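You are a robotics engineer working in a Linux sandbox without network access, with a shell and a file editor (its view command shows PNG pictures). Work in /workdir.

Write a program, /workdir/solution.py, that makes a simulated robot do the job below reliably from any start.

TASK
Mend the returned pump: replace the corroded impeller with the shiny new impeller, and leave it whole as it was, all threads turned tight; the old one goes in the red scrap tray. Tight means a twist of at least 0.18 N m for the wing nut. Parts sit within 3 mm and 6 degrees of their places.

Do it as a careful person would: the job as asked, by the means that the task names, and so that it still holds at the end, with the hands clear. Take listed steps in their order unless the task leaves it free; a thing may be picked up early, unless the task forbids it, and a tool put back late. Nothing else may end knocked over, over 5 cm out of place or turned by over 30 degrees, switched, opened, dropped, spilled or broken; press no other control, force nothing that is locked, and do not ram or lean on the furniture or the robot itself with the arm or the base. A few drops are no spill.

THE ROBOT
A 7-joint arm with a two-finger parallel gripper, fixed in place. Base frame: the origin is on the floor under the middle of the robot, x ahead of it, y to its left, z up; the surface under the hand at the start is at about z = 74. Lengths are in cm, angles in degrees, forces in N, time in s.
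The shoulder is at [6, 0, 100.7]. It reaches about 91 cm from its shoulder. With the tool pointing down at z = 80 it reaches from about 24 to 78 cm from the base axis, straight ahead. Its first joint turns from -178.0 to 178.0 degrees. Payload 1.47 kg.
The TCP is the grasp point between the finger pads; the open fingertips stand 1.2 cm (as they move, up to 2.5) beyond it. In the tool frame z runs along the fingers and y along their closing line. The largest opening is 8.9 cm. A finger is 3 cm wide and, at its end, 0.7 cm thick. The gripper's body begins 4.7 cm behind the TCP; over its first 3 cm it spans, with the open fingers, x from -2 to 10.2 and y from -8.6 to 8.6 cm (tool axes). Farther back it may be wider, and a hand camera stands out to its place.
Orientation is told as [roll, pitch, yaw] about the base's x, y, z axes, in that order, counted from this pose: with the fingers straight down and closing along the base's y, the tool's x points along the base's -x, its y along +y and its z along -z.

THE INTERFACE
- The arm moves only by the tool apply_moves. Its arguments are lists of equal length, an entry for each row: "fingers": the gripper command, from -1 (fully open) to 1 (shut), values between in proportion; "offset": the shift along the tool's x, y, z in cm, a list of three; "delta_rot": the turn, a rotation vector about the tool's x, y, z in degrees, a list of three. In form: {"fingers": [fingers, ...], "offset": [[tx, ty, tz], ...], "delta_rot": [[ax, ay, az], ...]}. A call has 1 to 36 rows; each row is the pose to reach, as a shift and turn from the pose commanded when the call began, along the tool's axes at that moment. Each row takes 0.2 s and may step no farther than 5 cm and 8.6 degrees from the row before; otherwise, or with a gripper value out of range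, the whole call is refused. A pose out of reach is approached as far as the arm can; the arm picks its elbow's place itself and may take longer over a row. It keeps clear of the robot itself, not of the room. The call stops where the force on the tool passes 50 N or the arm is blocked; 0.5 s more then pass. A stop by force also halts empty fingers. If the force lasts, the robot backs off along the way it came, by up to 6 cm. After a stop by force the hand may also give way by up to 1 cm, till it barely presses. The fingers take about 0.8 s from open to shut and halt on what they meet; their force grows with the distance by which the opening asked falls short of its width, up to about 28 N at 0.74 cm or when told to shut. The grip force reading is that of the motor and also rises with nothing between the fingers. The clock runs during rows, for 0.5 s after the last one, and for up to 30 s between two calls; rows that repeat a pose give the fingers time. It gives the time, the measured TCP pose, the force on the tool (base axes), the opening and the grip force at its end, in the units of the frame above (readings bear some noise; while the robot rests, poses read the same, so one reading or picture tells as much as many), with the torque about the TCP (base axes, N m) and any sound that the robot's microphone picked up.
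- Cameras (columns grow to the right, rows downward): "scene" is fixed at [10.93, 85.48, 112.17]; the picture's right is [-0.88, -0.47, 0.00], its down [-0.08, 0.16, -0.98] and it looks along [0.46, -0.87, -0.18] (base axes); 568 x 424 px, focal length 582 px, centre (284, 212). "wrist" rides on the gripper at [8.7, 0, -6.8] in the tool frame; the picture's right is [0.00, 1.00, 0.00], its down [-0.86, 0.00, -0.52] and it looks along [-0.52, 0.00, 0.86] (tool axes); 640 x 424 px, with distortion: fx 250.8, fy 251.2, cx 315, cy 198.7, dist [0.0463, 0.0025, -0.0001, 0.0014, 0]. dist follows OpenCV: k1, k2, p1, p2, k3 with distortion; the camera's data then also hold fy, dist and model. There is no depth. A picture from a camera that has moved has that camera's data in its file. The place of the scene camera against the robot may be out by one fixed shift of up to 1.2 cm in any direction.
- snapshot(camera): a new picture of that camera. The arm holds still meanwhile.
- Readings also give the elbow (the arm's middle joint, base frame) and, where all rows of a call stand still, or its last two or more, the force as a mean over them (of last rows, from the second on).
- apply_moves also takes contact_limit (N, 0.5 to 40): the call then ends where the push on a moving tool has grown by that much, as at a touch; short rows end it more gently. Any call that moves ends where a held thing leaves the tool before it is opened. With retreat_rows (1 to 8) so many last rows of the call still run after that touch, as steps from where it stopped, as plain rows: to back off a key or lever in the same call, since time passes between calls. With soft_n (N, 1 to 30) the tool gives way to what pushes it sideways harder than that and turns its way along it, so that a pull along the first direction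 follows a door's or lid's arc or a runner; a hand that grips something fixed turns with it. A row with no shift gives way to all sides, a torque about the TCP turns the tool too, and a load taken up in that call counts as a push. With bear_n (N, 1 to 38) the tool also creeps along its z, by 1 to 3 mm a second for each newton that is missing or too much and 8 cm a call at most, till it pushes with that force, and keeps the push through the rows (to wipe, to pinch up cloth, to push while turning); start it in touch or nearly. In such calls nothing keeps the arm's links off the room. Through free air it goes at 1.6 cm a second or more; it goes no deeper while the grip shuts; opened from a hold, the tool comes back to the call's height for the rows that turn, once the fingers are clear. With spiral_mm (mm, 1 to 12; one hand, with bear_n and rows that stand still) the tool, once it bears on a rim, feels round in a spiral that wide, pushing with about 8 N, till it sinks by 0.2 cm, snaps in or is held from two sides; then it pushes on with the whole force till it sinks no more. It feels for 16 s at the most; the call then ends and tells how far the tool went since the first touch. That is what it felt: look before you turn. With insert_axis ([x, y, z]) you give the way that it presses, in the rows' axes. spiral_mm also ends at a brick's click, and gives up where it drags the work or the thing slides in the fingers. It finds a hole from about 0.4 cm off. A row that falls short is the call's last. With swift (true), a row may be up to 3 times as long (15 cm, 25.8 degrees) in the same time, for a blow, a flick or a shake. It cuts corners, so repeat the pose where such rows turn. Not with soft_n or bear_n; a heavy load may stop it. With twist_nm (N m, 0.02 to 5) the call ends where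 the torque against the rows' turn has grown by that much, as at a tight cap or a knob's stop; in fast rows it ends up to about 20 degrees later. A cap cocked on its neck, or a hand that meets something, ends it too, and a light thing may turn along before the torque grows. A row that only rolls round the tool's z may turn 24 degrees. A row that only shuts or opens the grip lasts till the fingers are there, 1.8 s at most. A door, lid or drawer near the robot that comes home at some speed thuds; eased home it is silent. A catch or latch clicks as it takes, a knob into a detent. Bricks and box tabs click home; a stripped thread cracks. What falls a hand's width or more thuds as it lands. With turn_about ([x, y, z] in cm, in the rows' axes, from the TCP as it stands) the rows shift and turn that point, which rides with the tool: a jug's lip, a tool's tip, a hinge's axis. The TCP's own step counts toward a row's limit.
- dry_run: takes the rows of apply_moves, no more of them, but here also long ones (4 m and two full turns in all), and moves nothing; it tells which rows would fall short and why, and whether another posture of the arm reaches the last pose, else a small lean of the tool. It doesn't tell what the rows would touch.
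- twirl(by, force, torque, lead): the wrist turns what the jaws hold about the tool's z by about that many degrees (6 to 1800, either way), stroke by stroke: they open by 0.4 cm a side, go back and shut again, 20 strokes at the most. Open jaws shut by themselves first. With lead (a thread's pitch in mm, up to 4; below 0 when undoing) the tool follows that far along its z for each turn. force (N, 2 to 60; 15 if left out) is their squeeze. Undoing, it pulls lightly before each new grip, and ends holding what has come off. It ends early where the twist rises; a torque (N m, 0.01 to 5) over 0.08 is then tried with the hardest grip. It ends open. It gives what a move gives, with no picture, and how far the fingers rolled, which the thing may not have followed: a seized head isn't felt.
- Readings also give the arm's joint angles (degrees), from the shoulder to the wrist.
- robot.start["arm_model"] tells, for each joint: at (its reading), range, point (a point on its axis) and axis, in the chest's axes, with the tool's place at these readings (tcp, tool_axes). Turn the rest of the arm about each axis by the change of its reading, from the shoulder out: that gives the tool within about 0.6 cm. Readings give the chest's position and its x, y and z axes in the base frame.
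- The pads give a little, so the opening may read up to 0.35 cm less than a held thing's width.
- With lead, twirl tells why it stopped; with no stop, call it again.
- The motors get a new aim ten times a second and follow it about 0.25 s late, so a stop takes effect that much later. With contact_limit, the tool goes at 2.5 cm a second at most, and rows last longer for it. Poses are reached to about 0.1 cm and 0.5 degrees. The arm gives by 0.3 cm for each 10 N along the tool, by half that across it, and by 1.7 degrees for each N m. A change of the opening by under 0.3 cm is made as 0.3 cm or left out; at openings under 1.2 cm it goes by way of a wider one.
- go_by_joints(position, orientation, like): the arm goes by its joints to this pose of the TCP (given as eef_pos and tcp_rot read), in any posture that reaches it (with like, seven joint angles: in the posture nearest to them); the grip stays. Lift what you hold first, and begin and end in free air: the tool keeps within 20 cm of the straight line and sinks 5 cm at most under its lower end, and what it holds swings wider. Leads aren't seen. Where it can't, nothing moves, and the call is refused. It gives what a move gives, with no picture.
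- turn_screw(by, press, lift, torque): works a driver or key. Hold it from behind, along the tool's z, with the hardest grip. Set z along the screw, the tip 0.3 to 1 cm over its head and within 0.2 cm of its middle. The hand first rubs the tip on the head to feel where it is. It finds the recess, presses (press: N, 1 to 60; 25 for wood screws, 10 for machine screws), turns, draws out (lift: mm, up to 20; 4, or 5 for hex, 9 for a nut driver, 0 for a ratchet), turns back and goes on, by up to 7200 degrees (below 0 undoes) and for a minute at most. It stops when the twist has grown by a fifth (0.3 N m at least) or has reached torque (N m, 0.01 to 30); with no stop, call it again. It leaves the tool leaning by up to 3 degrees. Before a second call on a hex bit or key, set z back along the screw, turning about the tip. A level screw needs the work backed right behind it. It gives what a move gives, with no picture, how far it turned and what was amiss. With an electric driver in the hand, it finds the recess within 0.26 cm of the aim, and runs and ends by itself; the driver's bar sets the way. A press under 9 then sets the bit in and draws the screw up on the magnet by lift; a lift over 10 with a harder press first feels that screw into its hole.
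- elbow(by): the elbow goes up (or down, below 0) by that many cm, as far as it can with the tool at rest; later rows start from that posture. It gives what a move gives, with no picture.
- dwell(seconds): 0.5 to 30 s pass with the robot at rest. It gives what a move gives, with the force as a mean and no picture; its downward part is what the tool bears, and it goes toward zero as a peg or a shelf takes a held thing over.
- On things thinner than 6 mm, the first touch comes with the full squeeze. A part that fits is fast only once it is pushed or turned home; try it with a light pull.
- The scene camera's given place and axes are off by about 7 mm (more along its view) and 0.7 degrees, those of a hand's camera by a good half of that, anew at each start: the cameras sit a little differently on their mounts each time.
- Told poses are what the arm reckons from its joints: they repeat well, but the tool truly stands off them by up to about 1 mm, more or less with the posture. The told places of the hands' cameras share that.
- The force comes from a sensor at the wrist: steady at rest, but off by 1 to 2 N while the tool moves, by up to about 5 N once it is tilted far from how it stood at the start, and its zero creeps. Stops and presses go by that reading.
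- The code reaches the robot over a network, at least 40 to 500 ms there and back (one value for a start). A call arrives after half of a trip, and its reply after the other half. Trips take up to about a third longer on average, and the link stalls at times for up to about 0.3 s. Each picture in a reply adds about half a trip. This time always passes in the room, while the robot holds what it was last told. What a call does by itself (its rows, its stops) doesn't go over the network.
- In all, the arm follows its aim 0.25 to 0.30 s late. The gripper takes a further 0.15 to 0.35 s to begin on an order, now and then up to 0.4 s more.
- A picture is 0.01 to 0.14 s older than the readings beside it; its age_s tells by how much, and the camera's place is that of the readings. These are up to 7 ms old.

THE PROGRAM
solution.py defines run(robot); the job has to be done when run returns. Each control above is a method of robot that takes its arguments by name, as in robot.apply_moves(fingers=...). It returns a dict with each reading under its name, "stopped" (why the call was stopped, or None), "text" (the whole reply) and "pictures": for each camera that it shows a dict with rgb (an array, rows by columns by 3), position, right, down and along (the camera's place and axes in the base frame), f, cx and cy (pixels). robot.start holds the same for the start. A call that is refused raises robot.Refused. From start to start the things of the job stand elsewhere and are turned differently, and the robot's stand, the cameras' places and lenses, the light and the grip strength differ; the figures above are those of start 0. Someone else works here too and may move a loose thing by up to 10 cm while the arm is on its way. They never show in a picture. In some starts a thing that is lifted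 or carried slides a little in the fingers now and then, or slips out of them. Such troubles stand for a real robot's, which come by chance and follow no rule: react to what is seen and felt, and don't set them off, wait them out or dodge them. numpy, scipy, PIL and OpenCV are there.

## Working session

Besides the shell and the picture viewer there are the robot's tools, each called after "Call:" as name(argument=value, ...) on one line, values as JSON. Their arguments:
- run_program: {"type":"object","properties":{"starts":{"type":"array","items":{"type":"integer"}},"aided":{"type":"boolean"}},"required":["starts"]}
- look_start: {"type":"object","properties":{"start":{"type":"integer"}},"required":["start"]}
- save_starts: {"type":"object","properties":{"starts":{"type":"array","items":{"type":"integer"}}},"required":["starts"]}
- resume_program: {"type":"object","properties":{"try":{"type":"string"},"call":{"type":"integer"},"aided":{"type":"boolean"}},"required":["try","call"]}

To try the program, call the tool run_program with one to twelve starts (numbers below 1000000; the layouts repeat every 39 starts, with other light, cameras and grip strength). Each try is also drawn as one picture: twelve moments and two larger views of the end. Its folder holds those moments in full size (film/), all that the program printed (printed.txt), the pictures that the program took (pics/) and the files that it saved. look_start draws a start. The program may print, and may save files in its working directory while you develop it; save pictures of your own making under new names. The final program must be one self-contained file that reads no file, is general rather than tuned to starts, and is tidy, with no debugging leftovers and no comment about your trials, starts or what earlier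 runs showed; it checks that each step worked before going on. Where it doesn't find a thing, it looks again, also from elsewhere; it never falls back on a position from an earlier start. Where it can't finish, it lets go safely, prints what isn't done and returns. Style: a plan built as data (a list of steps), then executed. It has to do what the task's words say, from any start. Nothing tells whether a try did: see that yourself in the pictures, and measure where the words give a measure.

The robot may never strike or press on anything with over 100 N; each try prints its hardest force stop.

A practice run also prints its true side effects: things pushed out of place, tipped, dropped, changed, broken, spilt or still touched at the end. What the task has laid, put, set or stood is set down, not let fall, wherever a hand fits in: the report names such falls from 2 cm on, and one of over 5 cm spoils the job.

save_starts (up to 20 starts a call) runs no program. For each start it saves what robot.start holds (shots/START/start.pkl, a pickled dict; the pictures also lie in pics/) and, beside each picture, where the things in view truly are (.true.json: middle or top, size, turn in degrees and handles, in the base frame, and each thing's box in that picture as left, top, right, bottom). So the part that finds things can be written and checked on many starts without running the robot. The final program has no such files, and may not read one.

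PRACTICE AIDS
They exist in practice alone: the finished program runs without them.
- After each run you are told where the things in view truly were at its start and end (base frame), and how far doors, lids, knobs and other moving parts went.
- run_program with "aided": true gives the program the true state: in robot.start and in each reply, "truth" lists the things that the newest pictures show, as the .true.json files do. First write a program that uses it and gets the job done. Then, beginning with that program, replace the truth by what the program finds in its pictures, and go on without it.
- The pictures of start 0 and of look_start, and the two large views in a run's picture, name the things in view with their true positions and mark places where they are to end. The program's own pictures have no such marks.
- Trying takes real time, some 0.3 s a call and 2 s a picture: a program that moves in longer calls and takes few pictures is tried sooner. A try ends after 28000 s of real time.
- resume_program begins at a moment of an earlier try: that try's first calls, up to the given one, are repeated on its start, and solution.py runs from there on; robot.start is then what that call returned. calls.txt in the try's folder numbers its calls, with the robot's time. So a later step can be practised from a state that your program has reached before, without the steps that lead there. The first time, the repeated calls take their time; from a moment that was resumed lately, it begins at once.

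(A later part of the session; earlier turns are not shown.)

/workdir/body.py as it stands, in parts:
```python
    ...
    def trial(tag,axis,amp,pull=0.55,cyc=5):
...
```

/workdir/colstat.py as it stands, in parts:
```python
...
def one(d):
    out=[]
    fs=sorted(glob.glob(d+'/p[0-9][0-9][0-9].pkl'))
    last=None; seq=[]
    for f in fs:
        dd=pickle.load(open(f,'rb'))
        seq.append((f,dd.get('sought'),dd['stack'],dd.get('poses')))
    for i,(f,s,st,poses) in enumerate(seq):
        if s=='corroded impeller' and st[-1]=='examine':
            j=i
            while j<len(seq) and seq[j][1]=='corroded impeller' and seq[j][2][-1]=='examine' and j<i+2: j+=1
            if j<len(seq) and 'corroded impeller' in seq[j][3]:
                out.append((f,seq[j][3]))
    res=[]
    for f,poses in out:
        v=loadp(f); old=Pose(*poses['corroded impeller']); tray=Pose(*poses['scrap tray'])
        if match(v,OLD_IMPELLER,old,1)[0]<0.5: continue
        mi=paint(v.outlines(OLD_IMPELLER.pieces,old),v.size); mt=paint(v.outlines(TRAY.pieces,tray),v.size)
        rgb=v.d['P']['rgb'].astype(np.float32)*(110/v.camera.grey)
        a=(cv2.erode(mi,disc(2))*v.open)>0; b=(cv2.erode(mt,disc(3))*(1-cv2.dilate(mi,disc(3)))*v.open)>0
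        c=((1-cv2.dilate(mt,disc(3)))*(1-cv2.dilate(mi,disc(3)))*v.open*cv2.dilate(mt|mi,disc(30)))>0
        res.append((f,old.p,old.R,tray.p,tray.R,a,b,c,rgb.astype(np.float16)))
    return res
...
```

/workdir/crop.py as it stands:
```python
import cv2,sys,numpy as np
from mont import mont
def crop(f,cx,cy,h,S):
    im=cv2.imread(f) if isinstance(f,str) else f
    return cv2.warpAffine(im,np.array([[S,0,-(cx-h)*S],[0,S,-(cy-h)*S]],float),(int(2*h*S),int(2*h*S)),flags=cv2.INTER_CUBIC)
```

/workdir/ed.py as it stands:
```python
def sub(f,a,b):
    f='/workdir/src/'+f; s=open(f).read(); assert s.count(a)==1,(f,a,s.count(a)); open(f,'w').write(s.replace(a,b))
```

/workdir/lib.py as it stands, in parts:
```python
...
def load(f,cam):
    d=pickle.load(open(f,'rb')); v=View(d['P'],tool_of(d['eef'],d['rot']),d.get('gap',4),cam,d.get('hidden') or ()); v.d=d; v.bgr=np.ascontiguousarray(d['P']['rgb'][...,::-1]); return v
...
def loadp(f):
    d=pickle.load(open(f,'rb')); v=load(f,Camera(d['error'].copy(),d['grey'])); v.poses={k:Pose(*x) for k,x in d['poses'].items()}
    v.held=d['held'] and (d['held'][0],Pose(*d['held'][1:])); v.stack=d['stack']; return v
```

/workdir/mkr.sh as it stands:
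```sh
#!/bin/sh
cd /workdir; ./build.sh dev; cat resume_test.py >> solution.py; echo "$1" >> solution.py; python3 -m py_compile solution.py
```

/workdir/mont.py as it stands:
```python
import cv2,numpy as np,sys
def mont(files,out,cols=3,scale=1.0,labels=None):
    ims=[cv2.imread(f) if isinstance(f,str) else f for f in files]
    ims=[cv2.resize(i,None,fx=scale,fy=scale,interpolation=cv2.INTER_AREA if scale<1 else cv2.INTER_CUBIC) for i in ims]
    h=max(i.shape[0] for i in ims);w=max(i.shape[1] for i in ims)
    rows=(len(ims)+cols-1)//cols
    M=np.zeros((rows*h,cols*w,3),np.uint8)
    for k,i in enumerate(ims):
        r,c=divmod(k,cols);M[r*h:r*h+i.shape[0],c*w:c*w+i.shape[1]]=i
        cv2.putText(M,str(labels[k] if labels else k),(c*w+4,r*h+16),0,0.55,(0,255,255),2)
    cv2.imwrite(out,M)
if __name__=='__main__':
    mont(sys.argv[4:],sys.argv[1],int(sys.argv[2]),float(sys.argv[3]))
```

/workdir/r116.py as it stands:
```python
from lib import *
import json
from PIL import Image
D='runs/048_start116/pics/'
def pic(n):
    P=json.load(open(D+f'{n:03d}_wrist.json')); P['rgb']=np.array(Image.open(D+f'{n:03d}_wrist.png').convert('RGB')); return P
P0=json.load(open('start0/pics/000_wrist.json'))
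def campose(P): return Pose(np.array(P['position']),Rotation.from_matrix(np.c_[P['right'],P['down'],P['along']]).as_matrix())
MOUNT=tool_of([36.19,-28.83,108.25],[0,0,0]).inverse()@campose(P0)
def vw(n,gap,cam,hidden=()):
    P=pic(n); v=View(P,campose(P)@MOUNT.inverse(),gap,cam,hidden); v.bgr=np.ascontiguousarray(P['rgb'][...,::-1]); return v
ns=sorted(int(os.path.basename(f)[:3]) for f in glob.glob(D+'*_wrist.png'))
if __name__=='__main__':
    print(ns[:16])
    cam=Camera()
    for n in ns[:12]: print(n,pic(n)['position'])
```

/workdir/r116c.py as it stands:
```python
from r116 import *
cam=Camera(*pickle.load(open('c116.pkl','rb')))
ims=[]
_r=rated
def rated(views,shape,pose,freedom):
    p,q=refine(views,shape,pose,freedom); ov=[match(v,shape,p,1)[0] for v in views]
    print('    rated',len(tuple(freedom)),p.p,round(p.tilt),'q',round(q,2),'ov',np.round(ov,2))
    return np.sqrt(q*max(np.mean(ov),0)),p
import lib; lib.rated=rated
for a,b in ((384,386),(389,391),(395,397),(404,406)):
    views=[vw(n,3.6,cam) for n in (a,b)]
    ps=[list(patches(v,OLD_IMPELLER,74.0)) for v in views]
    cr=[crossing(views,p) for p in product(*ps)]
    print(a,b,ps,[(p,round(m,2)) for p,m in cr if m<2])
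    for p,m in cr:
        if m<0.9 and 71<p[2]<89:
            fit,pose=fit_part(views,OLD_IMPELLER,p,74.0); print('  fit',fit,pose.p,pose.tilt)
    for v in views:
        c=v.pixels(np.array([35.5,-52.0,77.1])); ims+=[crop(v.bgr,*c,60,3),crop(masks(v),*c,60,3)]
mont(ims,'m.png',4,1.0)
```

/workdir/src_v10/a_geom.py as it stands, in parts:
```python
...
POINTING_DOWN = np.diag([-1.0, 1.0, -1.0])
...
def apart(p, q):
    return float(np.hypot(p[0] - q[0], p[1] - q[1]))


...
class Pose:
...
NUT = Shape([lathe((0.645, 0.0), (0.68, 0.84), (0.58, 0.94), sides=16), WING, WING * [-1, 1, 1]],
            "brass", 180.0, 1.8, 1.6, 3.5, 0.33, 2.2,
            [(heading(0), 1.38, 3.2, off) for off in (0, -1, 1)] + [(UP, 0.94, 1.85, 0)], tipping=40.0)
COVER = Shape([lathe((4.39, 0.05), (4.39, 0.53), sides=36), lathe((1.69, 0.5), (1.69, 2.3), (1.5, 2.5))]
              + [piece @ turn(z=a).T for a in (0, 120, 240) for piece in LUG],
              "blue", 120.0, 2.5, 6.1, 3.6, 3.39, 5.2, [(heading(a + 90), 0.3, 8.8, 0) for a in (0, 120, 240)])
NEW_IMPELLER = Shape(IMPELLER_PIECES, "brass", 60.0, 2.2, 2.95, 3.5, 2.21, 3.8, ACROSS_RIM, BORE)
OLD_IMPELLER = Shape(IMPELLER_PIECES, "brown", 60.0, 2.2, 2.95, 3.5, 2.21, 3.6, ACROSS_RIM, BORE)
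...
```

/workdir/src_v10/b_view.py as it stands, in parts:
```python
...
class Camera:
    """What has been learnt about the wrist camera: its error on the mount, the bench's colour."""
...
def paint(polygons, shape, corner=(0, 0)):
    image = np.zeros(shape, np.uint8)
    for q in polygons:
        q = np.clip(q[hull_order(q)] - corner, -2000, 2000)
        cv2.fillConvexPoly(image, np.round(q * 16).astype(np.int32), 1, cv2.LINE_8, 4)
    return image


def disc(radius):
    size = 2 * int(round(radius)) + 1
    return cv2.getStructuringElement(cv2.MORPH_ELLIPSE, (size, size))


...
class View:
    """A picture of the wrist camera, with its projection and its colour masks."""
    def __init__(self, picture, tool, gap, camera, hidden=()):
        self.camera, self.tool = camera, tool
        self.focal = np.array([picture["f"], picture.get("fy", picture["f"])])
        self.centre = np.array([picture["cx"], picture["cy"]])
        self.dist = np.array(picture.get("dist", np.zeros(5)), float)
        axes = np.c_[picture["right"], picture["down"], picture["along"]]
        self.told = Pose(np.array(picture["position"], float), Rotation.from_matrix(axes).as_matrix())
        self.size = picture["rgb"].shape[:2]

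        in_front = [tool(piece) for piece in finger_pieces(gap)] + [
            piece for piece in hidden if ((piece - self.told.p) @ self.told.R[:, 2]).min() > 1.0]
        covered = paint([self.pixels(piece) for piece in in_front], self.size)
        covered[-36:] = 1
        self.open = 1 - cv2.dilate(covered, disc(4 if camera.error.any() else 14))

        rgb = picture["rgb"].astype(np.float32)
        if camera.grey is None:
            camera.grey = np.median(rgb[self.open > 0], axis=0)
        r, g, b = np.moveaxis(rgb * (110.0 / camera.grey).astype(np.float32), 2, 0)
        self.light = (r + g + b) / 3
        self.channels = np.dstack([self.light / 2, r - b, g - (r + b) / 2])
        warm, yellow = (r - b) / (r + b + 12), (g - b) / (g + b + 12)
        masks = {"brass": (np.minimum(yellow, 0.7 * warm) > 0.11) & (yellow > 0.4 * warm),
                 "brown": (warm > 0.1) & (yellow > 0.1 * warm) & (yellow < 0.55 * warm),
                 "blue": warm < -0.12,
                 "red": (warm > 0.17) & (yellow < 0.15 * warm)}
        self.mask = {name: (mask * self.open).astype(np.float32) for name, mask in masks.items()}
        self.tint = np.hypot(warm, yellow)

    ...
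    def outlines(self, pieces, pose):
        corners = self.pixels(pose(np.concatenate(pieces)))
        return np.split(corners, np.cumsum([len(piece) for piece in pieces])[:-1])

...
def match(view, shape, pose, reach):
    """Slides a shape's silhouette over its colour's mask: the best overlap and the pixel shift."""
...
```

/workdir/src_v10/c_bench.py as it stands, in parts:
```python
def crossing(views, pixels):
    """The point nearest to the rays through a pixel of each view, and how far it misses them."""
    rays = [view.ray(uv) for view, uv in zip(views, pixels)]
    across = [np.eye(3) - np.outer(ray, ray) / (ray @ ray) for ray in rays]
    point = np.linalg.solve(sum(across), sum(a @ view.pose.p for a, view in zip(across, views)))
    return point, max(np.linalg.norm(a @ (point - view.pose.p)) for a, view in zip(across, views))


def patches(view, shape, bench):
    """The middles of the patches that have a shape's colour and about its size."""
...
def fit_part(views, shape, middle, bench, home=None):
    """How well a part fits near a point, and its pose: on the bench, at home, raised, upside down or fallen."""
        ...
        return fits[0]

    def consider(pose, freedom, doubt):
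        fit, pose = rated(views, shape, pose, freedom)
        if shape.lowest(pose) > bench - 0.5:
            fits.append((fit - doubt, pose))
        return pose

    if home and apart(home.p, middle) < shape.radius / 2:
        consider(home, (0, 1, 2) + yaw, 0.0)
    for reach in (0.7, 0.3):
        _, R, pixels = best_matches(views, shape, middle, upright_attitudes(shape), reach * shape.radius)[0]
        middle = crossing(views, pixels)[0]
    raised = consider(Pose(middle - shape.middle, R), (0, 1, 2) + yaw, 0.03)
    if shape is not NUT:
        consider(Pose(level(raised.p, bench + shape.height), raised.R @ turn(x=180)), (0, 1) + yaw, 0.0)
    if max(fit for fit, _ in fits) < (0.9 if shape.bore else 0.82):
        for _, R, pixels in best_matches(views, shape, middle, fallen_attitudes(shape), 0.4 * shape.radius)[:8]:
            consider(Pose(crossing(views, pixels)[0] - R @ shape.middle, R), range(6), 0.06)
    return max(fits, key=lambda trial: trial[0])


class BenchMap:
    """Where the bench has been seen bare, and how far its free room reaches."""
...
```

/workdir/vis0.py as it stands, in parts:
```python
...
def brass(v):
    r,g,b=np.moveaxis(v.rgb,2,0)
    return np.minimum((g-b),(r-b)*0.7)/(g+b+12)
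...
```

View /workdir/m.png

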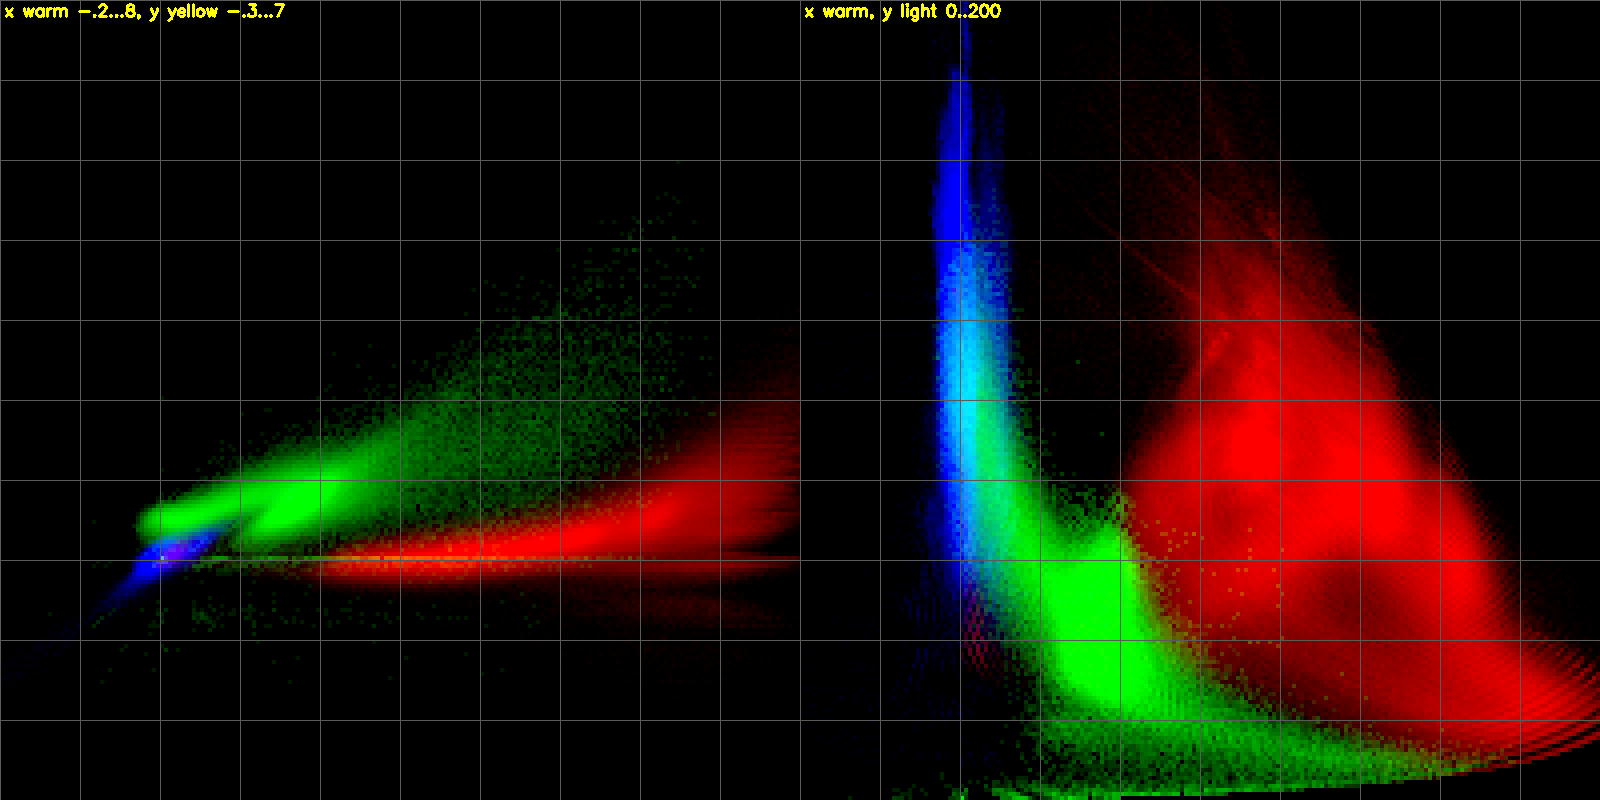

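```bash
cd /workdir && cat > colstat3.py <<'E'
from lib import *
import r116
R=pickle.load(open('/tmp/colstat.pkl','rb'))
if not os.path.exists('/tmp/brass.pkl'):
    B=[]
    for d in [d for n in ('040','043','044') for d in sorted(glob.glob(f'runs/{n}_start*'))]:
        fs=sorted(glob.glob(d+'/p0[0-3][0-9].pkl')); ds=[pickle.load(open(f,'rb')) for f in fs]
        for i,(f,dd) in enumerate(zip(fs,ds)):
            if dd.get('sought')=='new impeller' and dd['stack'][-1]=='examine' and i+2<len(ds) and 'new impeller' in ds[i+2]['poses']:
                v=loadp(f); p=Pose(*ds[i+2]['poses']['new impeller'])
                if match(v,NEW_IMPELLER,p,1)[0]<0.5: continue
                m=(cv2.erode(paint(v.outlines(NEW_IMPELLER.pieces,p),v.size),disc(2))*v.open)>0
                B.append((v.d['P']['rgb'].astype(np.float32)*(110/v.camera.grey))[m])
    pickle.dump(B,open('/tmp/brass.pkl','wb'))
B=pickle.load(open('/tmp/brass.pkl','rb'))
cam=Camera(*pickle.load(open('c116.pkl','rb')))
S=[[rgb[m].astype(np.float32) for m in (a,b,c)] for f,op,oR,tp,tR,a,b,c,rgb in R]
def feats(rgb):
    r,g,b=np.moveaxis(rgb.astype(np.float32),-1,0)
    return (r-b)/(r+b+12),(g-b)/(g+b+12),(r+g+b)/3,r-b
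M={'now':lambda w,y,l,c:(w>0.1)&(y>0.1*w)&(y<0.55*w),
 'a':lambda w,y,l,c:(w>0.1)&(y>0.2*w)&(y<0.55*w),
 'b':lambda w,y,l,c:(w>0.1)&(y>0.15*w)&(y<0.55*w)&(c<45),
 'c':lambda w,y,l,c:(w>0.1)&(y>0.15*w)&(y<0.75*w)&(c<45),
 'd':lambda w,y,l,c:(w>0.1)&(y>0.15*w)&(c<45),
 'e':lambda w,y,l,c:(w>0.1)&(y>0.15*w)&(c<40)&(l<80),
 'f':lambda w,y,l,c:(w>0.08)&(y>0.15*w)&(c<40)&(l<75),
 'g':lambda w,y,l,c:(w>0.08)&(y>0.2*w)&(c<40)&(l<75)&(y<0.8*w),
 'h':lambda w,y,l,c:(w+y>0.13)&(y>0.2*w)&(c<40)&(l<75),
}
for k,f in M.items():
    o=[]
    for sets in ([s[0] for s in S],[s[1] for s in S],[s[2] for s in S],B):
        r=np.array([f(*feats(x)).mean() for x in sets if len(x)>200]); o.append(np.percentile(r,[2,50,98]))
    print(k,'old',o[0],'tray',o[1],'around',o[2],'brass',o[3])
E
python3 colstat3.py
```

```text
now old [0.69 0.75 0.96] tray [0.01 0.08 0.19] around [0. 0. 0.] brass [0.   0.   0.01]
a old [0.69 0.74 0.94] tray [0.   0.   0.02] around [0. 0. 0.] brass [0.   0.   0.01]
b old [0.69 0.75 0.95] tray [0.   0.   0.01] around [0. 0. 0.] brass [0.   0.   0.01]
c old [0.79 0.82 0.97] tray [0.   0.   0.01] around [0. 0. 0.] brass [0.   0.01 0.02]
d old [0.79 0.84 0.97] tray [0.   0.   0.01] around [0. 0. 0.] brass [0.02 0.03 0.34]
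e old [0.79 0.84 0.97] tray [0.   0.   0.01] around [0. 0. 0.] brass [0.02 0.02 0.09]
f old [0.82 0.86 0.97] tray [0.   0.   0.01] around [0. 0. 0.] brass [0.02 0.02 0.09]
g old [0.81 0.84 0.96] tray [0. 0. 0.] around [0. 0. 0.] brass [0.01 0.02 0.05]
h old [0.83 0.87 0.96] tray [0. 0. 0.] around [0. 0. 0.] brass [0.02 0.02 0.09]
```

```bash
cd /workdir && cp -r src src_v10b 2>/dev/null; python3 - <<'E'
from ed import sub
sub('b_view.py','''"brown": (warm > 0.1) & (yellow > 0.1 * warm) & (yellow < 0.55 * warm),''','''"brown": (warm + yellow > 0.13) & (yellow > 0.2 * warm) & (r - b < 40) & (self.light < 75),''')
E
python3 r116c.py
```

```text
384 386 [[array([327.74, 177.68])], [array([304.04, 107.58])]] [(array([ 35.08, -52.56,  77.4 ]), np.float64(0.16))]
    rated 2 [ 35.2  -52.23  74.  ] 0 q 0.21 ov [0.3  0.56]
    rated 3 [ 34.75 -52.93  76.56] 0 q 0.2 ov [0.26 0.6 ]
    rated 2 [ 34.79 -52.82  76.2 ] 180 q 0.21 ov [0.28 0.63]
    rated 6 [ 34.82 -52.92  76.64] 59 q 0.57 ov [0.71 0.83]
    rated 6 [ 34.64 -52.94  76.67] 77 q 0.36 ov [0.62 0.79]
    rated 6 [ 34.71 -52.8   76.72] 59 q 0.51 ov [0.65 0.8 ]
    rated 6 [ 34.99 -53.19  76.9 ] 78 q 0.34 ov [0.53 0.77]
    rated 6 [ 35.85 -52.16  78.95] 121 q 0.3 ov [0.43 0.7 ]
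    rated 6 [ 35.84 -52.33  79.13] 121 q 0.28 ov [0.43 0.66]
    rated 6 [ 35.2  -52.02  77.86] 101 q 0.32 ov [0.46 0.71]
    rated 6 [ 35.66 -52.31  77.59] 98 q 0.35 ov [0.43 0.71]
  fit 0.6010467993647601 [ 34.82 -52.92  76.64] 59.22051496172754
389 391 [[array([182.09, 104.6 ]), array([333.87, 380.98])], [array([439.44, 181.34]), array([ 61.1 , 285.89])]] [(array([ 35.07, -52.48,  77.39]), np.float64(0.29)), (array([ 33.5 , -63.96,  91.77]), np.float64(1.29)), (array([ 35.17, -65.69,  92.79]), np.float64(1.79))]
    rated 2 [ 34.29 -51.28  74.  ] 0 q 0.17 ov [0.52 0.3 ]
    rated 3 [ 34.86 -53.18  77.05] 0 q 0.16 ov [0.49 0.28]
    rated 2 [ 34.85 -53.25  76.2 ] 180 q 0.19 ov [0.51 0.21]
    rated 6 [ 34.98 -53.13  76.87] 61 q 0.53 ov [0.78 0.67]
    rated 6 [ 34.7  -52.89  76.72] 58 q 0.43 ov [0.75 0.67]
    rated 6 [ 35.03 -52.03  79.02] 120 q 0.27 ov [0.64 0.53]
    rated 6 [ 34.42 -52.95  76.99] 79 q 0.37 ov [0.76 0.51]
    rated 6 [ 34.91 -53.55  77.15] 79 q 0.36 ov [0.76 0.48]
    rated 6 [ 35.59 -52.25  77.76] 123 q 0.32 ov [0.69 0.48]
    rated 6 [ 36.   -52.56  78.74] 119 q 0.23 ov [0.65 0.47]
    rated 6 [ 34.88 -52.16  79.14] 122 q 0.29 ov [0.58 0.49]
  fit 0.5617486117084864 [ 34.98 -53.13  76.87] 60.73427869179816
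395 397 [[array([232.12,  61.8 ]), array([326.35, 379.04])], [array([381.91, 206.23]), array([ 15.47, 306.65]), array([ 40.14, 337.92])]] [(array([ 35.06, -52.43,  77.35]), np.float64(0.22)), (array([ 29.52, -61.33,  91.67]), np.float64(0.87)), (array([ 30.43, -63.11,  92.97]), np.float64(1.85)), (array([ 30.79, -62.9 ,  93.07]), np.float64(1.8))]
    rated 2 [ 35.56 -51.35  74.  ] 0 q 0.26 ov [0.48 0.37]
    rated 3 [ 35.47 -52.34  78.38] 0 q 0.17 ov [0.39 0.31]
    rated 2 [ 35.42 -52.47  76.2 ] 180 q 0.2 ov [0.46 0.33]
    rated 6 [ 34.86 -53.08  77.13] 61 q 0.34 ov [0.77 0.67]
    rated 6 [ 35.24 -51.73  78.49] 120 q 0.28 ov [0.62 0.65]
    rated 6 [ 35.05 -53.49  78.11] 80 q 0.3 ov [0.72 0.47]
    rated 6 [ 34.7  -52.59  76.52] 60 q 0.4 ov [0.74 0.64]
    rated 6 [ 34.52 -52.81  77.05] 81 q 0.28 ov [0.73 0.5 ]
    rated 6 [ 35.06 -51.91  78.72] 120 q 0.3 ov [0.59 0.53]
    rated 6 [ 35.47 -52.43  79.83] 102 q 0.25 ov [0.59 0.51]
    rated 6 [ 34.96 -53.58  78.96] 100 q 0.31 ov [0.79 0.34]
  fit 0.4677702614944141 [ 34.7  -52.59  76.52] 59.57876611333203
404 406 [[array([211.16, 146.02])], [array([431.45, 142.14])]] [(array([ 35.07, -52.59,  77.27]), np.float64(0.29))]
    rated 2 [ 33.92 -51.65  74.  ] 0 q 0.19 ov [0.58 0.27]
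    rated 3 [ 34.86 -52.89  76.85] 0 q 0.16 ov [0.55 0.26]
    rated 2 [ 34.89 -52.93  76.2 ] 180 q 0.23 ov [0.58 0.26]
    rated 6 [ 34.81 -52.97  76.7 ] 62 q 0.64 ov [0.82 0.73]
    rated 6 [ 34.41 -52.94  76.8 ] 78 q 0.41 ov [0.77 0.58]
    rated 6 [ 34.85 -53.57  77.52] 79 q 0.37 ov [0.75 0.54]
    rated 6 [ 34.62 -52.79  76.58] 59 q 0.44 ov [0.75 0.58]
    rated 6 [ 35.1  -52.03  79.24] 121 q 0.31 ov [0.65 0.5 ]
    rated 6 [ 35.93 -52.19  78.79] 121 q 0.27 ov [0.7  0.47]
    rated 6 [ 35.79 -52.35  77.44] 96 q 0.3 ov [0.7  0.44]
    rated 6 [ 36.31 -52.69  77.58] 99 q 0.3 ov [0.67 0.51]
  fit 0.642611745239202 [ 34.81 -52.97  76.7 ] 61.86015453350224
```

View /workdir/m.png

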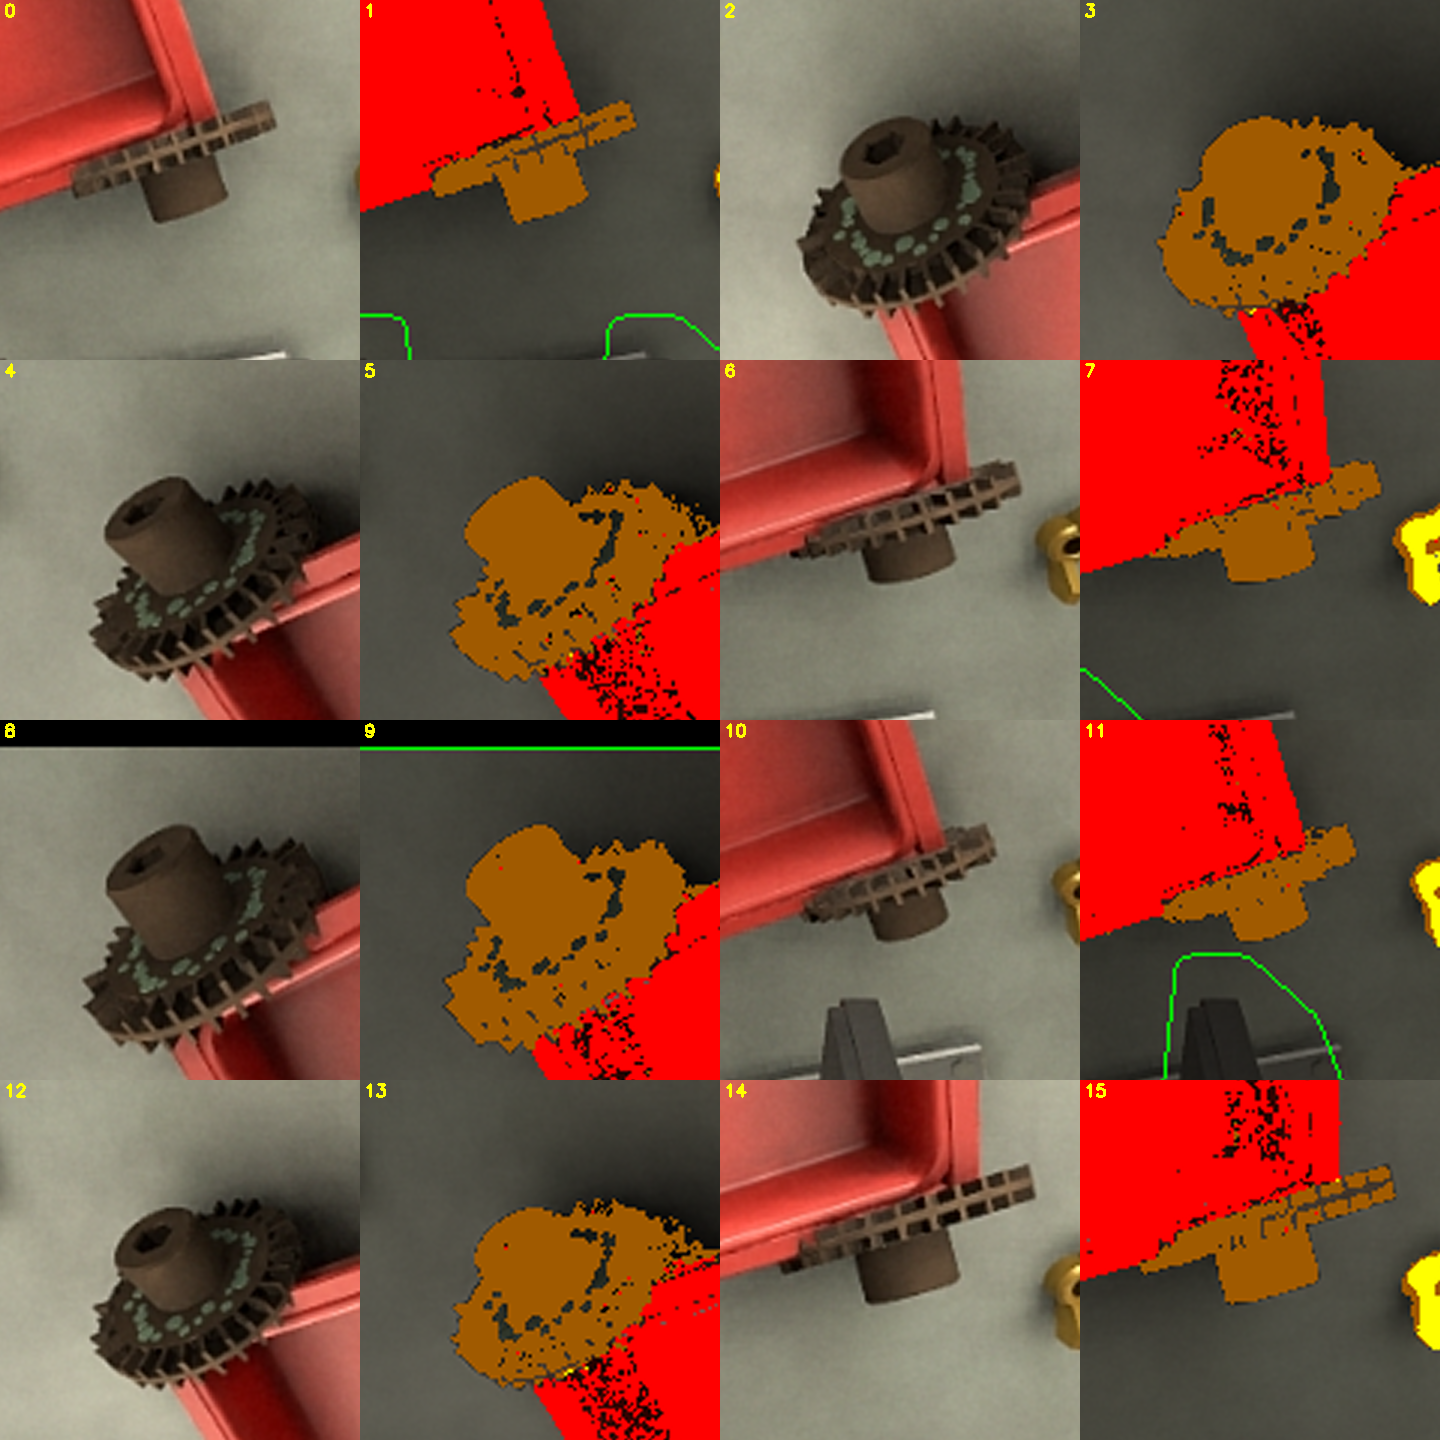

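```bash
cd /workdir && cat > colstat4.py <<'E'
from lib import *
import r116
def feats(rgb):
    r,g,b=np.moveaxis(rgb.astype(np.float32),-1,0)
    return (r-b)/(r+b+12),(g-b)/(g+b+12),(r+g+b)/3,r-b
M={'old':lambda w,y,l,c:(w>0.1)&(y>0.1*w)&(y<0.55*w),
 'c':lambda w,y,l,c:(w>0.1)&(y>0.2*w)&(y<0.75*w)&(c<45),
 'e':lambda w,y,l,c:(w>0.1)&(y>0.2*w)&(c<45)&(l<90),
 'e2':lambda w,y,l,c:(w>0.12)&(y>0.2*w)&(c<45)&(y<0.9*w),
 'h':lambda w,y,l,c:(w+y>0.13)&(y>0.2*w)&(c<40)&(l<75),
}
cnt={k:[] for k in M}; ims=[]
ds=[d for n in ('043','044') for d in sorted(glob.glob(f'runs/{n}_start*'))]
for i,d in enumerate(ds):
    for f in sorted(glob.glob(d+'/p0[01][0-9].pkl'))[1:14:2]:
        v=loadp(f)
        if v.camera.grey is None: continue
        F=feats(v.d['P']['rgb']*(110/v.camera.grey))
        for k,m in M.items():
            v.mask['brown']=(m(*F)*v.open).astype(np.float32)
            cnt[k].append((len(list(patches(v,OLD_IMPELLER,74.0))),v.mask['brown'].sum()))
            if f.endswith('p003.pkl') and i in (0,5,9,15) and k!='c':
                o=v.bgr.copy(); o[v.mask['brown']>0]=(255,0,255); ims.append(o)
for k in M: print(k,np.mean(cnt[k],0),len(cnt[k]))
mont(ims,'m.png',4,0.6)
E
python3 colstat4.py
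```

```text
old [   1.6  1335.74] 168
c [   1.8  1784.57] 168
e [   1.68 1760.72] 168
e2 [   2.02 1819.61] 168
h [   1.06 1283.37] 168
```

View /workdir/m.png

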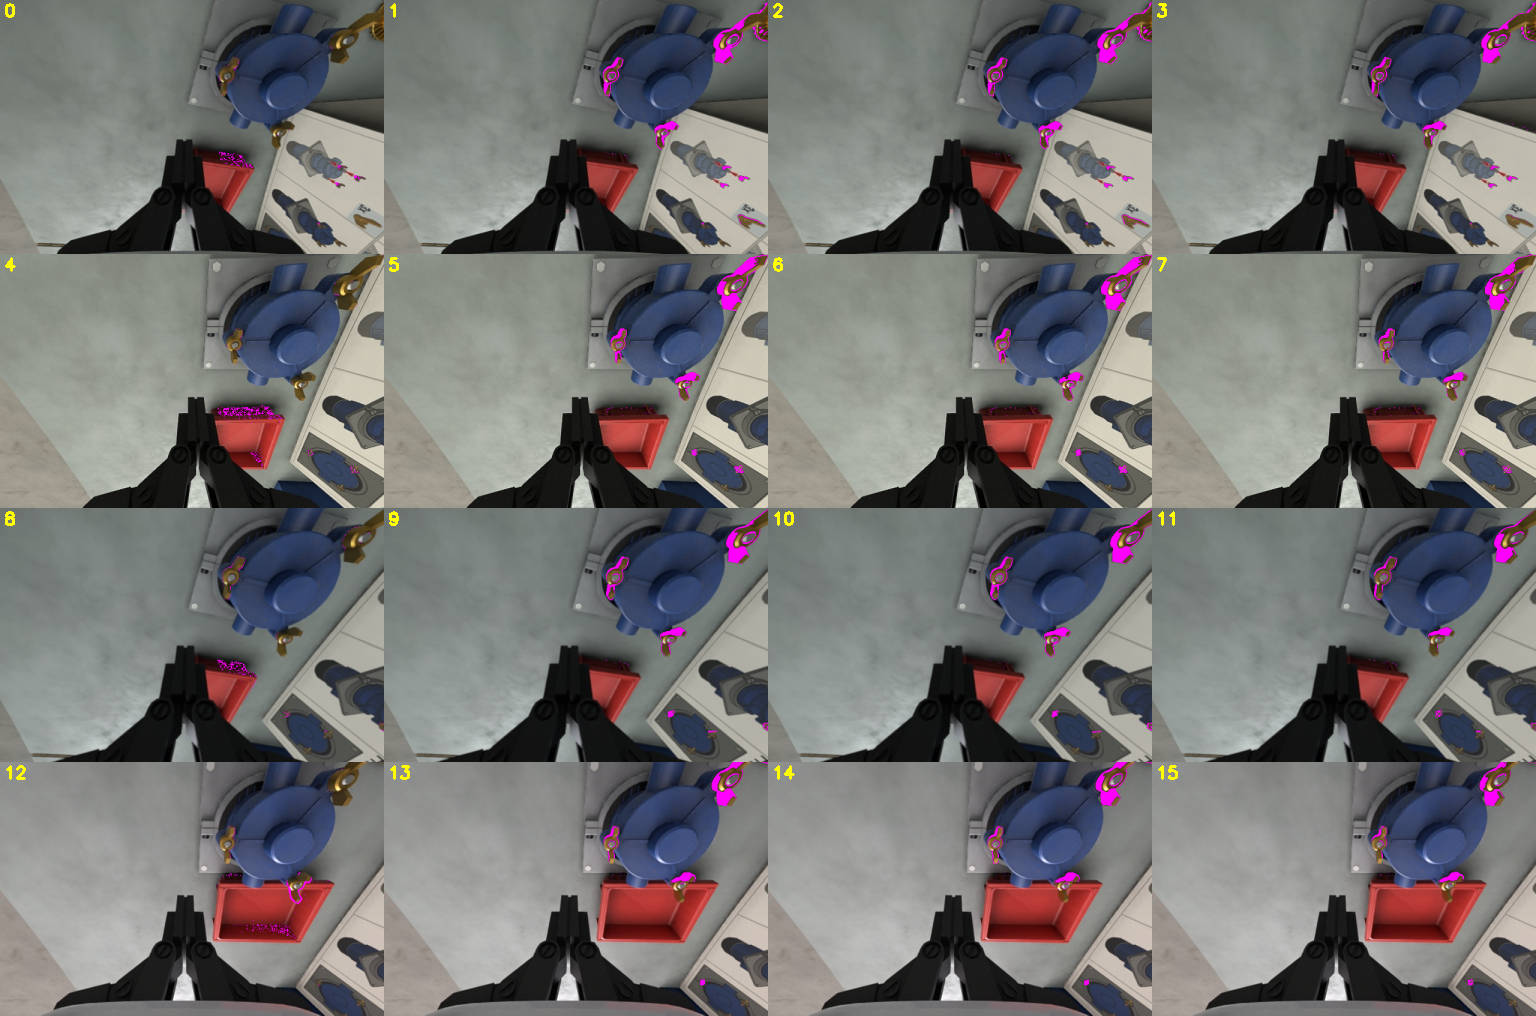

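```bash
cd /workdir && python3 - <<'E'
from ed import sub
sub('b_view.py','''(r - b < 40) & (self.light < 75),''','''(r - b < 40) & (self.light < 85),''')
sub('c_bench.py','''            consider(Pose(crossing(views, pixels)[0] - R @ shape.middle, R), range(6), 0.06)
    return max(fits, key=lambda trial: trial[0])
''','''            consider(Pose(crossing(views, pixels)[0] - R @ shape.middle, R), range(6), 0.06)
        for _ in range(2):
            consider(best()[1], range(6), 0.06)
    return best()
''')
sub('c_bench.py','''    if home and apart(home.p''','''    def best():
        return max(fits, key=lambda trial: trial[0])

    if home and apart(home.p''')
sub('c_bench.py','''    if max(fit for fit, _ in fits) < (''','''    if best()[0] < (''')
E
python3 r116c.py | grep -B2 "fit\|^[0-9]" | cut -c1-150
cat > regr.py <<'E'
import sys,glob,pickle,os,re,numpy as np
src=sys.argv[1]
exec(''.join(open(f).read() for f in sorted(glob.glob(f'/workdir/{src}/[a-y]_*.py'))))
np.set_printoptions(precision=2,suppress=True,linewidth=200)
SH={'corroded impeller':OLD_IMPELLER,'new impeller':NEW_IMPELLER,'cover':COVER}
def tool_of(eef,rot): return Pose(np.array(eef,float),Rotation.from_euler('xyz',rot,degrees=True).as_matrix()@POINTING_DOWN)
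if not os.path.exists('/tmp/pairs.pkl'):
    pairs=[]
    for d in sorted(glob.glob('runs/0[2-4]*_start*')):
        fs=sorted(glob.glob(d+'/p[0-9][0-9][0-9].pkl'))
        seq=[]
        for f in fs:
            dd=pickle.load(open(f,'rb'))
            if 'stack' not in dd or 'sought' not in dd: break
            seq.append((f,dd['sought'],dd['stack'],dd['poses']))
        i=0
        while i<len(seq)-2:
            f,s,st,po=seq[i]
            if st and st[-1]=='examine' and seq[i+1][2][-1]=='examine' and s in seq[i+2][3]:
                after=seq[i+2][3][s]
                changed=s not in po or not np.allclose(po[s][0],after[0])
                if changed and (s=='corroded impeller' or after[1][2,2]<0.99): pairs.append((f,seq[i+1][0],s,after))
                i+=2
            else: i+=1
    pickle.dump(pairs,open('/tmp/pairs.pkl','wb'))
pairs=pickle.load(open('/tmp/pairs.pkl','rb')); out=[]
for f1,f2,s,after in pairs:
    vs=[]
    for f in (f1,f2):
        d=pickle.load(open(f,'rb')); vs.append(View(d['P'],tool_of(d['eef'],d['rot']),d['gap'],Camera(d['error'].copy(),d['grey']),d.get('hidden') or ()))
    shape=SH.get(s,NUT); was=Pose(*after); b=d['bench']
    cr=[crossing(vs,p) for p in product(*(patches(v,shape,b) for v in vs))]
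    ms=sorted([p for p,m in cr if m<0.3*shape.radius and -shape.radius<p[2]-b<15.5],key=lambda p:apart(p,was.p))
    r=(0,None,None)
    if ms:
        fit,pose=fit_part(vs,shape,ms[0],b); r=(fit,pose.p,pose.R)
    T=[t for t in d.get('truth') or [] if s.split()[0] in t['name']]
    out.append((f1,s,after,r))
pickle.dump(out,open(f'/tmp/regr_{src}.pkl','wb')); print(len(out))
E
time python3 regr.py src_v10b & sleep 100; time python3 regr.py src; wait
```

```text
384 386 [[array([327.74, 177.68])], [array([304.01, 107.63])]] [(array([ 35.08, -52.56,  77.4 ]), np.float64(0.16))]
--
    rated 6 [ 34.76 -52.93  76.63] 64 q 0.76 ov [0.84 0.86]
    rated 6 [ 34.76 -52.92  76.63] 64 q 0.78 ov [0.84 0.86]
  fit 0.7557496162291686 [ 34.76 -52.92  76.63] 64.11469415287765
389 391 [[array([182.09, 104.6 ]), array([334.01, 381.08])], [array([439.44, 181.34]), array([ 61.02, 286.23])]] [(array([ 35.07, -52.48,  77.39]), np
--
    rated 6 [ 34.83 -53.01  76.72] 61 q 0.54 ov [0.83 0.72]
    rated 6 [ 34.8  -52.98  76.72] 63 q 0.66 ov [0.84 0.72]
  fit 0.6570375153661534 [ 34.8  -52.98  76.72] 62.73537561521344
395 397 [[array([232.12,  61.8 ]), array([325.85, 379.14])], [array([381.91, 206.23]), array([ 15.47, 306.65]), array([ 36.55, 337.95])]] [(array([ 35
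--
    rated 6 [ 34.66 -52.62  76.6 ] 59 q 0.41 ov [0.76 0.66]
    rated 6 [ 34.72 -52.78  76.67] 59 q 0.49 ov [0.79 0.71]
  fit 0.5465240200138817 [ 34.72 -52.78  76.67] 58.66747313285776
404 406 [[array([211.16, 146.04]), array([600.74, 277.27])], [array([431.48, 142.13]), array([ 22.92, 302.37])]] [(array([ 35.07, -52.59,  77.27]), np
--
    rated 6 [ 34.72 -52.94  76.65] 64 q 0.77 ov [0.85 0.81]
    rated 6 [ 34.72 -52.95  76.66] 64 q 0.76 ov [0.85 0.81]
  fit 0.7410948028838811 [ 34.72 -52.94  76.65] 64.32240741139024
202
Still running in the background as job /tmp/bash_jobs.1000/d786d4051b97 (pid 12423).
real	7m41.538s
user	7m29.025s
sys	0m2.357s
```

```bash
cd /workdir; cat /tmp/bash_jobs.1000/d786d4051b97/rc 2>/dev/null; tail -3 /tmp/bash_jobs.1000/d786d4051b97/stdout; tail -8 /tmp/bash_jobs.1000/d786d4051b97/stderr; ls -la /tmp/regr_* /tmp/pairs.pkl; pgrep -af regr.py; md5sum solution.py; diff -r src src_v10
```

```text
0
  fit 0.7410948028838811 [ 34.72 -52.94  76.65] 64.32240741139024
202
202

real	7m41.538s
user	7m29.025s
sys	0m2.357s

real	8m13.379s
user	15m33.624s
sys	0m4.081s
-rw-r--r-- 1 agent agent 54929 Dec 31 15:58 /tmp/pairs.pkl
-rw-r--r-- 1 agent agent 85482 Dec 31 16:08 /tmp/regr_src.pkl
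-rw-r--r-- 1 agent agent 85482 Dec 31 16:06 /tmp/regr_src_v10b.pkl
f54cb65131a99057a6ab6f6fd3efdd92  solution.py
diff -r src/b_view.py src_v10/b_view.py
60c60
<                  "brown": (warm + yellow > 0.13) & (yellow > 0.2 * warm) & (r - b < 40) & (self.light < 85),
---
>                  "brown": (warm > 0.1) & (yellow > 0.1 * warm) & (yellow < 0.55 * warm),
diff -r src/c_bench.py src_v10/c_bench.py
71,73d70
<     def best():
<         return max(fits, key=lambda trial: trial[0])
< 
82c79
<     if best()[0] < (0.9 if shape.bore else 0.82):
---
>     if max(fit for fit, _ in fits) < (0.9 if shape.bore else 0.82):
85,87c82
<         for _ in range(2):
<             consider(best()[1], range(6), 0.06)
<     return best()
---
>     return max(fits, key=lambda trial: trial[0])
```

```bash
cd /workdir && cat > cmp.py <<'E'
import pickle,numpy as np
np.set_printoptions(precision=2,suppress=True,linewidth=200)
A=pickle.load(open('/tmp/regr_src_v10b.pkl','rb'));B=pickle.load(open('/tmp/regr_src.pkl','rb'))
tilt=lambda R:np.degrees(np.arccos(np.clip(R[2,2],-1,1)))
g={}
for (f,s,after,a),(_,_,_,b) in zip(A,B):
    k=('nut' if 'nut' in s else s, 'fallen' if after[1][2,2]<0.99 else 'flat'); g.setdefault(k,[]).append((a[0],b[0]))
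    if a[1] is None or b[1] is None: print('none',f,s,a[0],b[0]); continue
    d=np.linalg.norm(a[1]-b[1]); ang=np.degrees(np.arccos(np.clip(a[2][:,2]@b[2][:,2],-1,1)))
    if d>0.15 or ang>5 or b[0]<a[0]-0.03: print(f,s,'fit',round(a[0],2),round(b[0],2),'p',a[1],b[1],'tilt',round(tilt(a[2])),round(tilt(b[2])),'ang',round(ang))
for k,v in g.items(): v=np.array(v); print(k,len(v),'old',np.percentile(v[:,0],[0,10,50]),'new',np.percentile(v[:,1],[0,10,50]))
E
python3 cmp.py
```

```text
runs/043_start93/p069.pkl cover fit 0.59 0.61 p [62.7  -0.07 80.14] [62.63 -0.08 80.35] tilt 29 28 ang 2
runs/043_start93/p081.pkl cover fit 0.58 0.64 p [62.72 -0.14 80.23] [62.64 -0.21 80.42] tilt 29 28 ang 1
runs/043_start97/p022.pkl wing nut 3 fit 0.84 0.84 p [ 61.94 -13.5   74.71] [ 61.94 -13.49  74.84] tilt 89 95 ang 6
runs/047_start108/p004.pkl corroded impeller fit 0.58 0.74 p [47.72 -1.47 77.05] [47.73 -1.39 76.94] tilt 94 90 ang 5
('nut', 'fallen') 43 old [0.68 0.82 0.87] new [0.68 0.82 0.87]
('corroded impeller', 'flat') 87 old [0.77 0.8  0.82] new [0.81 0.84 0.86]
('cover', 'fallen') 40 old [0.56 0.58 0.88] new [0.56 0.6  0.89]
('new impeller', 'fallen') 26 old [0.58 0.78 0.91] new [0.64 0.82 0.91]
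('corroded impeller', 'fallen') 6 old [0.58 0.6  0.72] new [0.72 0.73 0.78]
```

```bash
cd /workdir && cat resume_test.py; echo ------; cat mkover.py | head -50; ls runs | tail -20; cat runs/047_start108/solution.py | tail -25; cat lg.sh
```

```text
# ---- resume test
def restore(job, run, upto):
    import glob
    fs = sorted(glob.glob(f'/workdir/runs/{run}/p*.pkl'))[:upto + 1]
    d = pickle.load(open(fs[-1], 'rb')); cam = job.arm.camera
    cam.error, cam.grey, job.bench, job.pump = d['error'], d['grey'], d['bench'], Pose(*d['pump'])
    job.map = BenchMap(job.pump.p)
    for f in fs[1:]:
        e = pickle.load(open(f, 'rb'))
        if e['stack'][-1] in ('measure_pump', 'locate'):
            tool = Pose(np.array(e['eef'], float), Rotation.from_euler('xyz', e['rot'], degrees=True).as_matrix() @ POINTING_DOWN)
            job.map.add(View(e['P'], tool, e['gap'], cam, e['hidden'] or ()))
    for p in job.parts:
        p.pose = Pose(*d['poses'][p.name]) if p.name in d['poses'] else None
    for k, nut in enumerate(job.nuts):
        nut.home = standing(stud(job.pump, k, NUT_SEAT), 90.0)
    job.cover.home = job.pump.raised(COVER_SEAT)
    for p in job.parts: p.mounted = bool(p.pose and p.home and apart(p.pose.p, p.home.p) < 0.4)
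def plan(job):
    arm = job.arm
    rng = np.random.default_rng(SEED)
    def nothing(p): pass
    def drop(part, lo, hi):
        a = bearing(job.pump.p) + 180 + rng.uniform(-70, 70); r = rng.uniform(lo, hi)
        tool = tool_with_wrist(level(job.pump.p + r * heading(a), job.bench + rng.uniform(6, 9)), rng.choice([-1,1]) * rng.uniform(0, 70))
        try: job.travel(tool_at(tool.p, tool.yaw, rng.uniform(20, 44)) @ Pose(np.zeros(3), turn(x=rng.choice([-25, 25]))))
        except Setback: pass
        part.pose, part.hold = arm.measured @ part.hold, None
        arm.grip(arm.gap + 2.5); arm.robot.dwell(seconds=1.0)
        log('DROP', part.name, f'r={r:.1f}')
        job.carry(part, job.unscrew, nothing)
        log('RECOVERED', part.name)
    def first(part):
        log('DROP', part.name, 'r=0'); job.carry(part, job.unscrew, nothing); log('RECOVERED', part.name)
    return STEPS(job, drop, first)
------
import re,sys,subprocess
run,seed,what,n=sys.argv[1:5]
lo,hi=(sys.argv[5:7] or ['0','8'])
L=open(f'runs/{run}/log.txt').read(); i=L.index('> carry new impeller'); H=L[:i]
call=re.findall(r'#(\d+) ',H)[-1]; p=int(re.findall(r'SNAP p(\d+)',H)[-1])
yaw=re.search(r'\n<< hexagon_yaw (\S+)',H).group(1)
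src=f'''SEED={seed}
rng=np.random.default_rng(SEED)
def setup(job):
    restore(job,"{run}",{p})
    job.old.home=job.new.home=standing(job.pump.p+IMPELLER_SEAT*UP,{yaw}); job.old.mounted=False
def fall(job, part):
    arm=job.arm
    if not part.hold: job.carry(part,job.pull_off,lambda p:None)
    r=rng.uniform({lo},{hi}); p=level(job.pump.p+r*heading(rng.uniform(0,360)),job.bench+15.5)
    try: job.travel(within_reach(tool_with_wrist(p,rng.uniform(-100,100))))
    except Setback: pass
    part.pose,part.hold=arm.measured@part.hold,None
    arm.grip(arm.gap+2); arm.robot.dwell(seconds=2.0); arm.move(arm.pose.raised(3))
    log('DROP',part.name,f'r={{r:.1f}}')
    job.carry(part,job.pull_off,lambda p:None)
    log('RECOVERED',part.name)
def STEPS(job, drop, first): return [("r",setup,(job,))]+[("t",fall,(job,job.{what}))]*{n}
'''
subprocess.run(['./mkr.sh',src]); print('resume',run,'call',call)
044_start107
044_start108
044_start93
044_start98
044_start99
045_start108
046_start108
047_start108
048_start109
048_start110
048_start111
048_start112
048_start113
048_start114
048_start115
048_start116
048_start117
048_start118
048_start119
048_start120
        nut.home = standing(stud(job.pump, k, NUT_SEAT), 90.0)
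    job.cover.home = job.pump.raised(COVER_SEAT)
    for p in job.parts: p.mounted = bool(p.pose and p.home and apart(p.pose.p, p.home.p) < 0.4)
def plan(job):
    arm = job.arm
    rng = np.random.default_rng(SEED)
    def nothing(p): pass
    def drop(part, lo, hi):
        a = bearing(job.pump.p) + 180 + rng.uniform(-70, 70); r = rng.uniform(lo, hi)
        tool = tool_with_wrist(level(job.pump.p + r * heading(a), job.bench + rng.uniform(6, 9)), rng.choice([-1,1]) * rng.uniform(0, 70))
        try: job.travel(tool_at(tool.p, tool.yaw, rng.uniform(20, 44)) @ Pose(np.zeros(3), turn(x=rng.choice([-25, 25]))))
        except Setback: pass
        part.pose, part.hold = arm.measured @ part.hold, None
        arm.grip(arm.gap + 2.5); arm.robot.dwell(seconds=1.0)
        log('DROP', part.name, f'r={r:.1f}')
        job.carry(part, job.unscrew, nothing)
        log('RECOVERED', part.name)
    def first(part):
        log('DROP', part.name, 'r=0'); job.carry(part, job.unscrew, nothing); log('RECOVERED', part.name)
    return STEPS(job, drop, first)
SEED=1
def setup(job):
    restore(job,'044_start108',29); job.old.pose=standing([67.5,-16.6,86.0],0.); job.old.mounted=False
    job.old.home=job.new.home=standing(job.pump.p+IMPELLER_SEAT*UP,0.); job.arm.grip(3.6)
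def STEPS(job, drop, first): return [('r',setup,(job,)),('t',job.carry,(job.old,job.pull_off,job.scrap))]
#!/bin/sh
# lg.sh run from to
awk "/#$2 /,/#$3 /" runs/$1/log.txt | grep -v -E "rated|^> |^>* (best_grasp|resting_tool|free_spot|measure|examine)" | sed -E "s/\('(shiny|impell|red sc|scrap|corrod)[^)]*\)//g; s/\('wing n', \[[^]]*, 83.1\][^)]*\)//g; s/ t [0-9.]+ / /; s/'contact_limit'/cl/; s/: the force on the tool changed by as much//; s/  +/ /g" | cut -c1-${4:-190}
```

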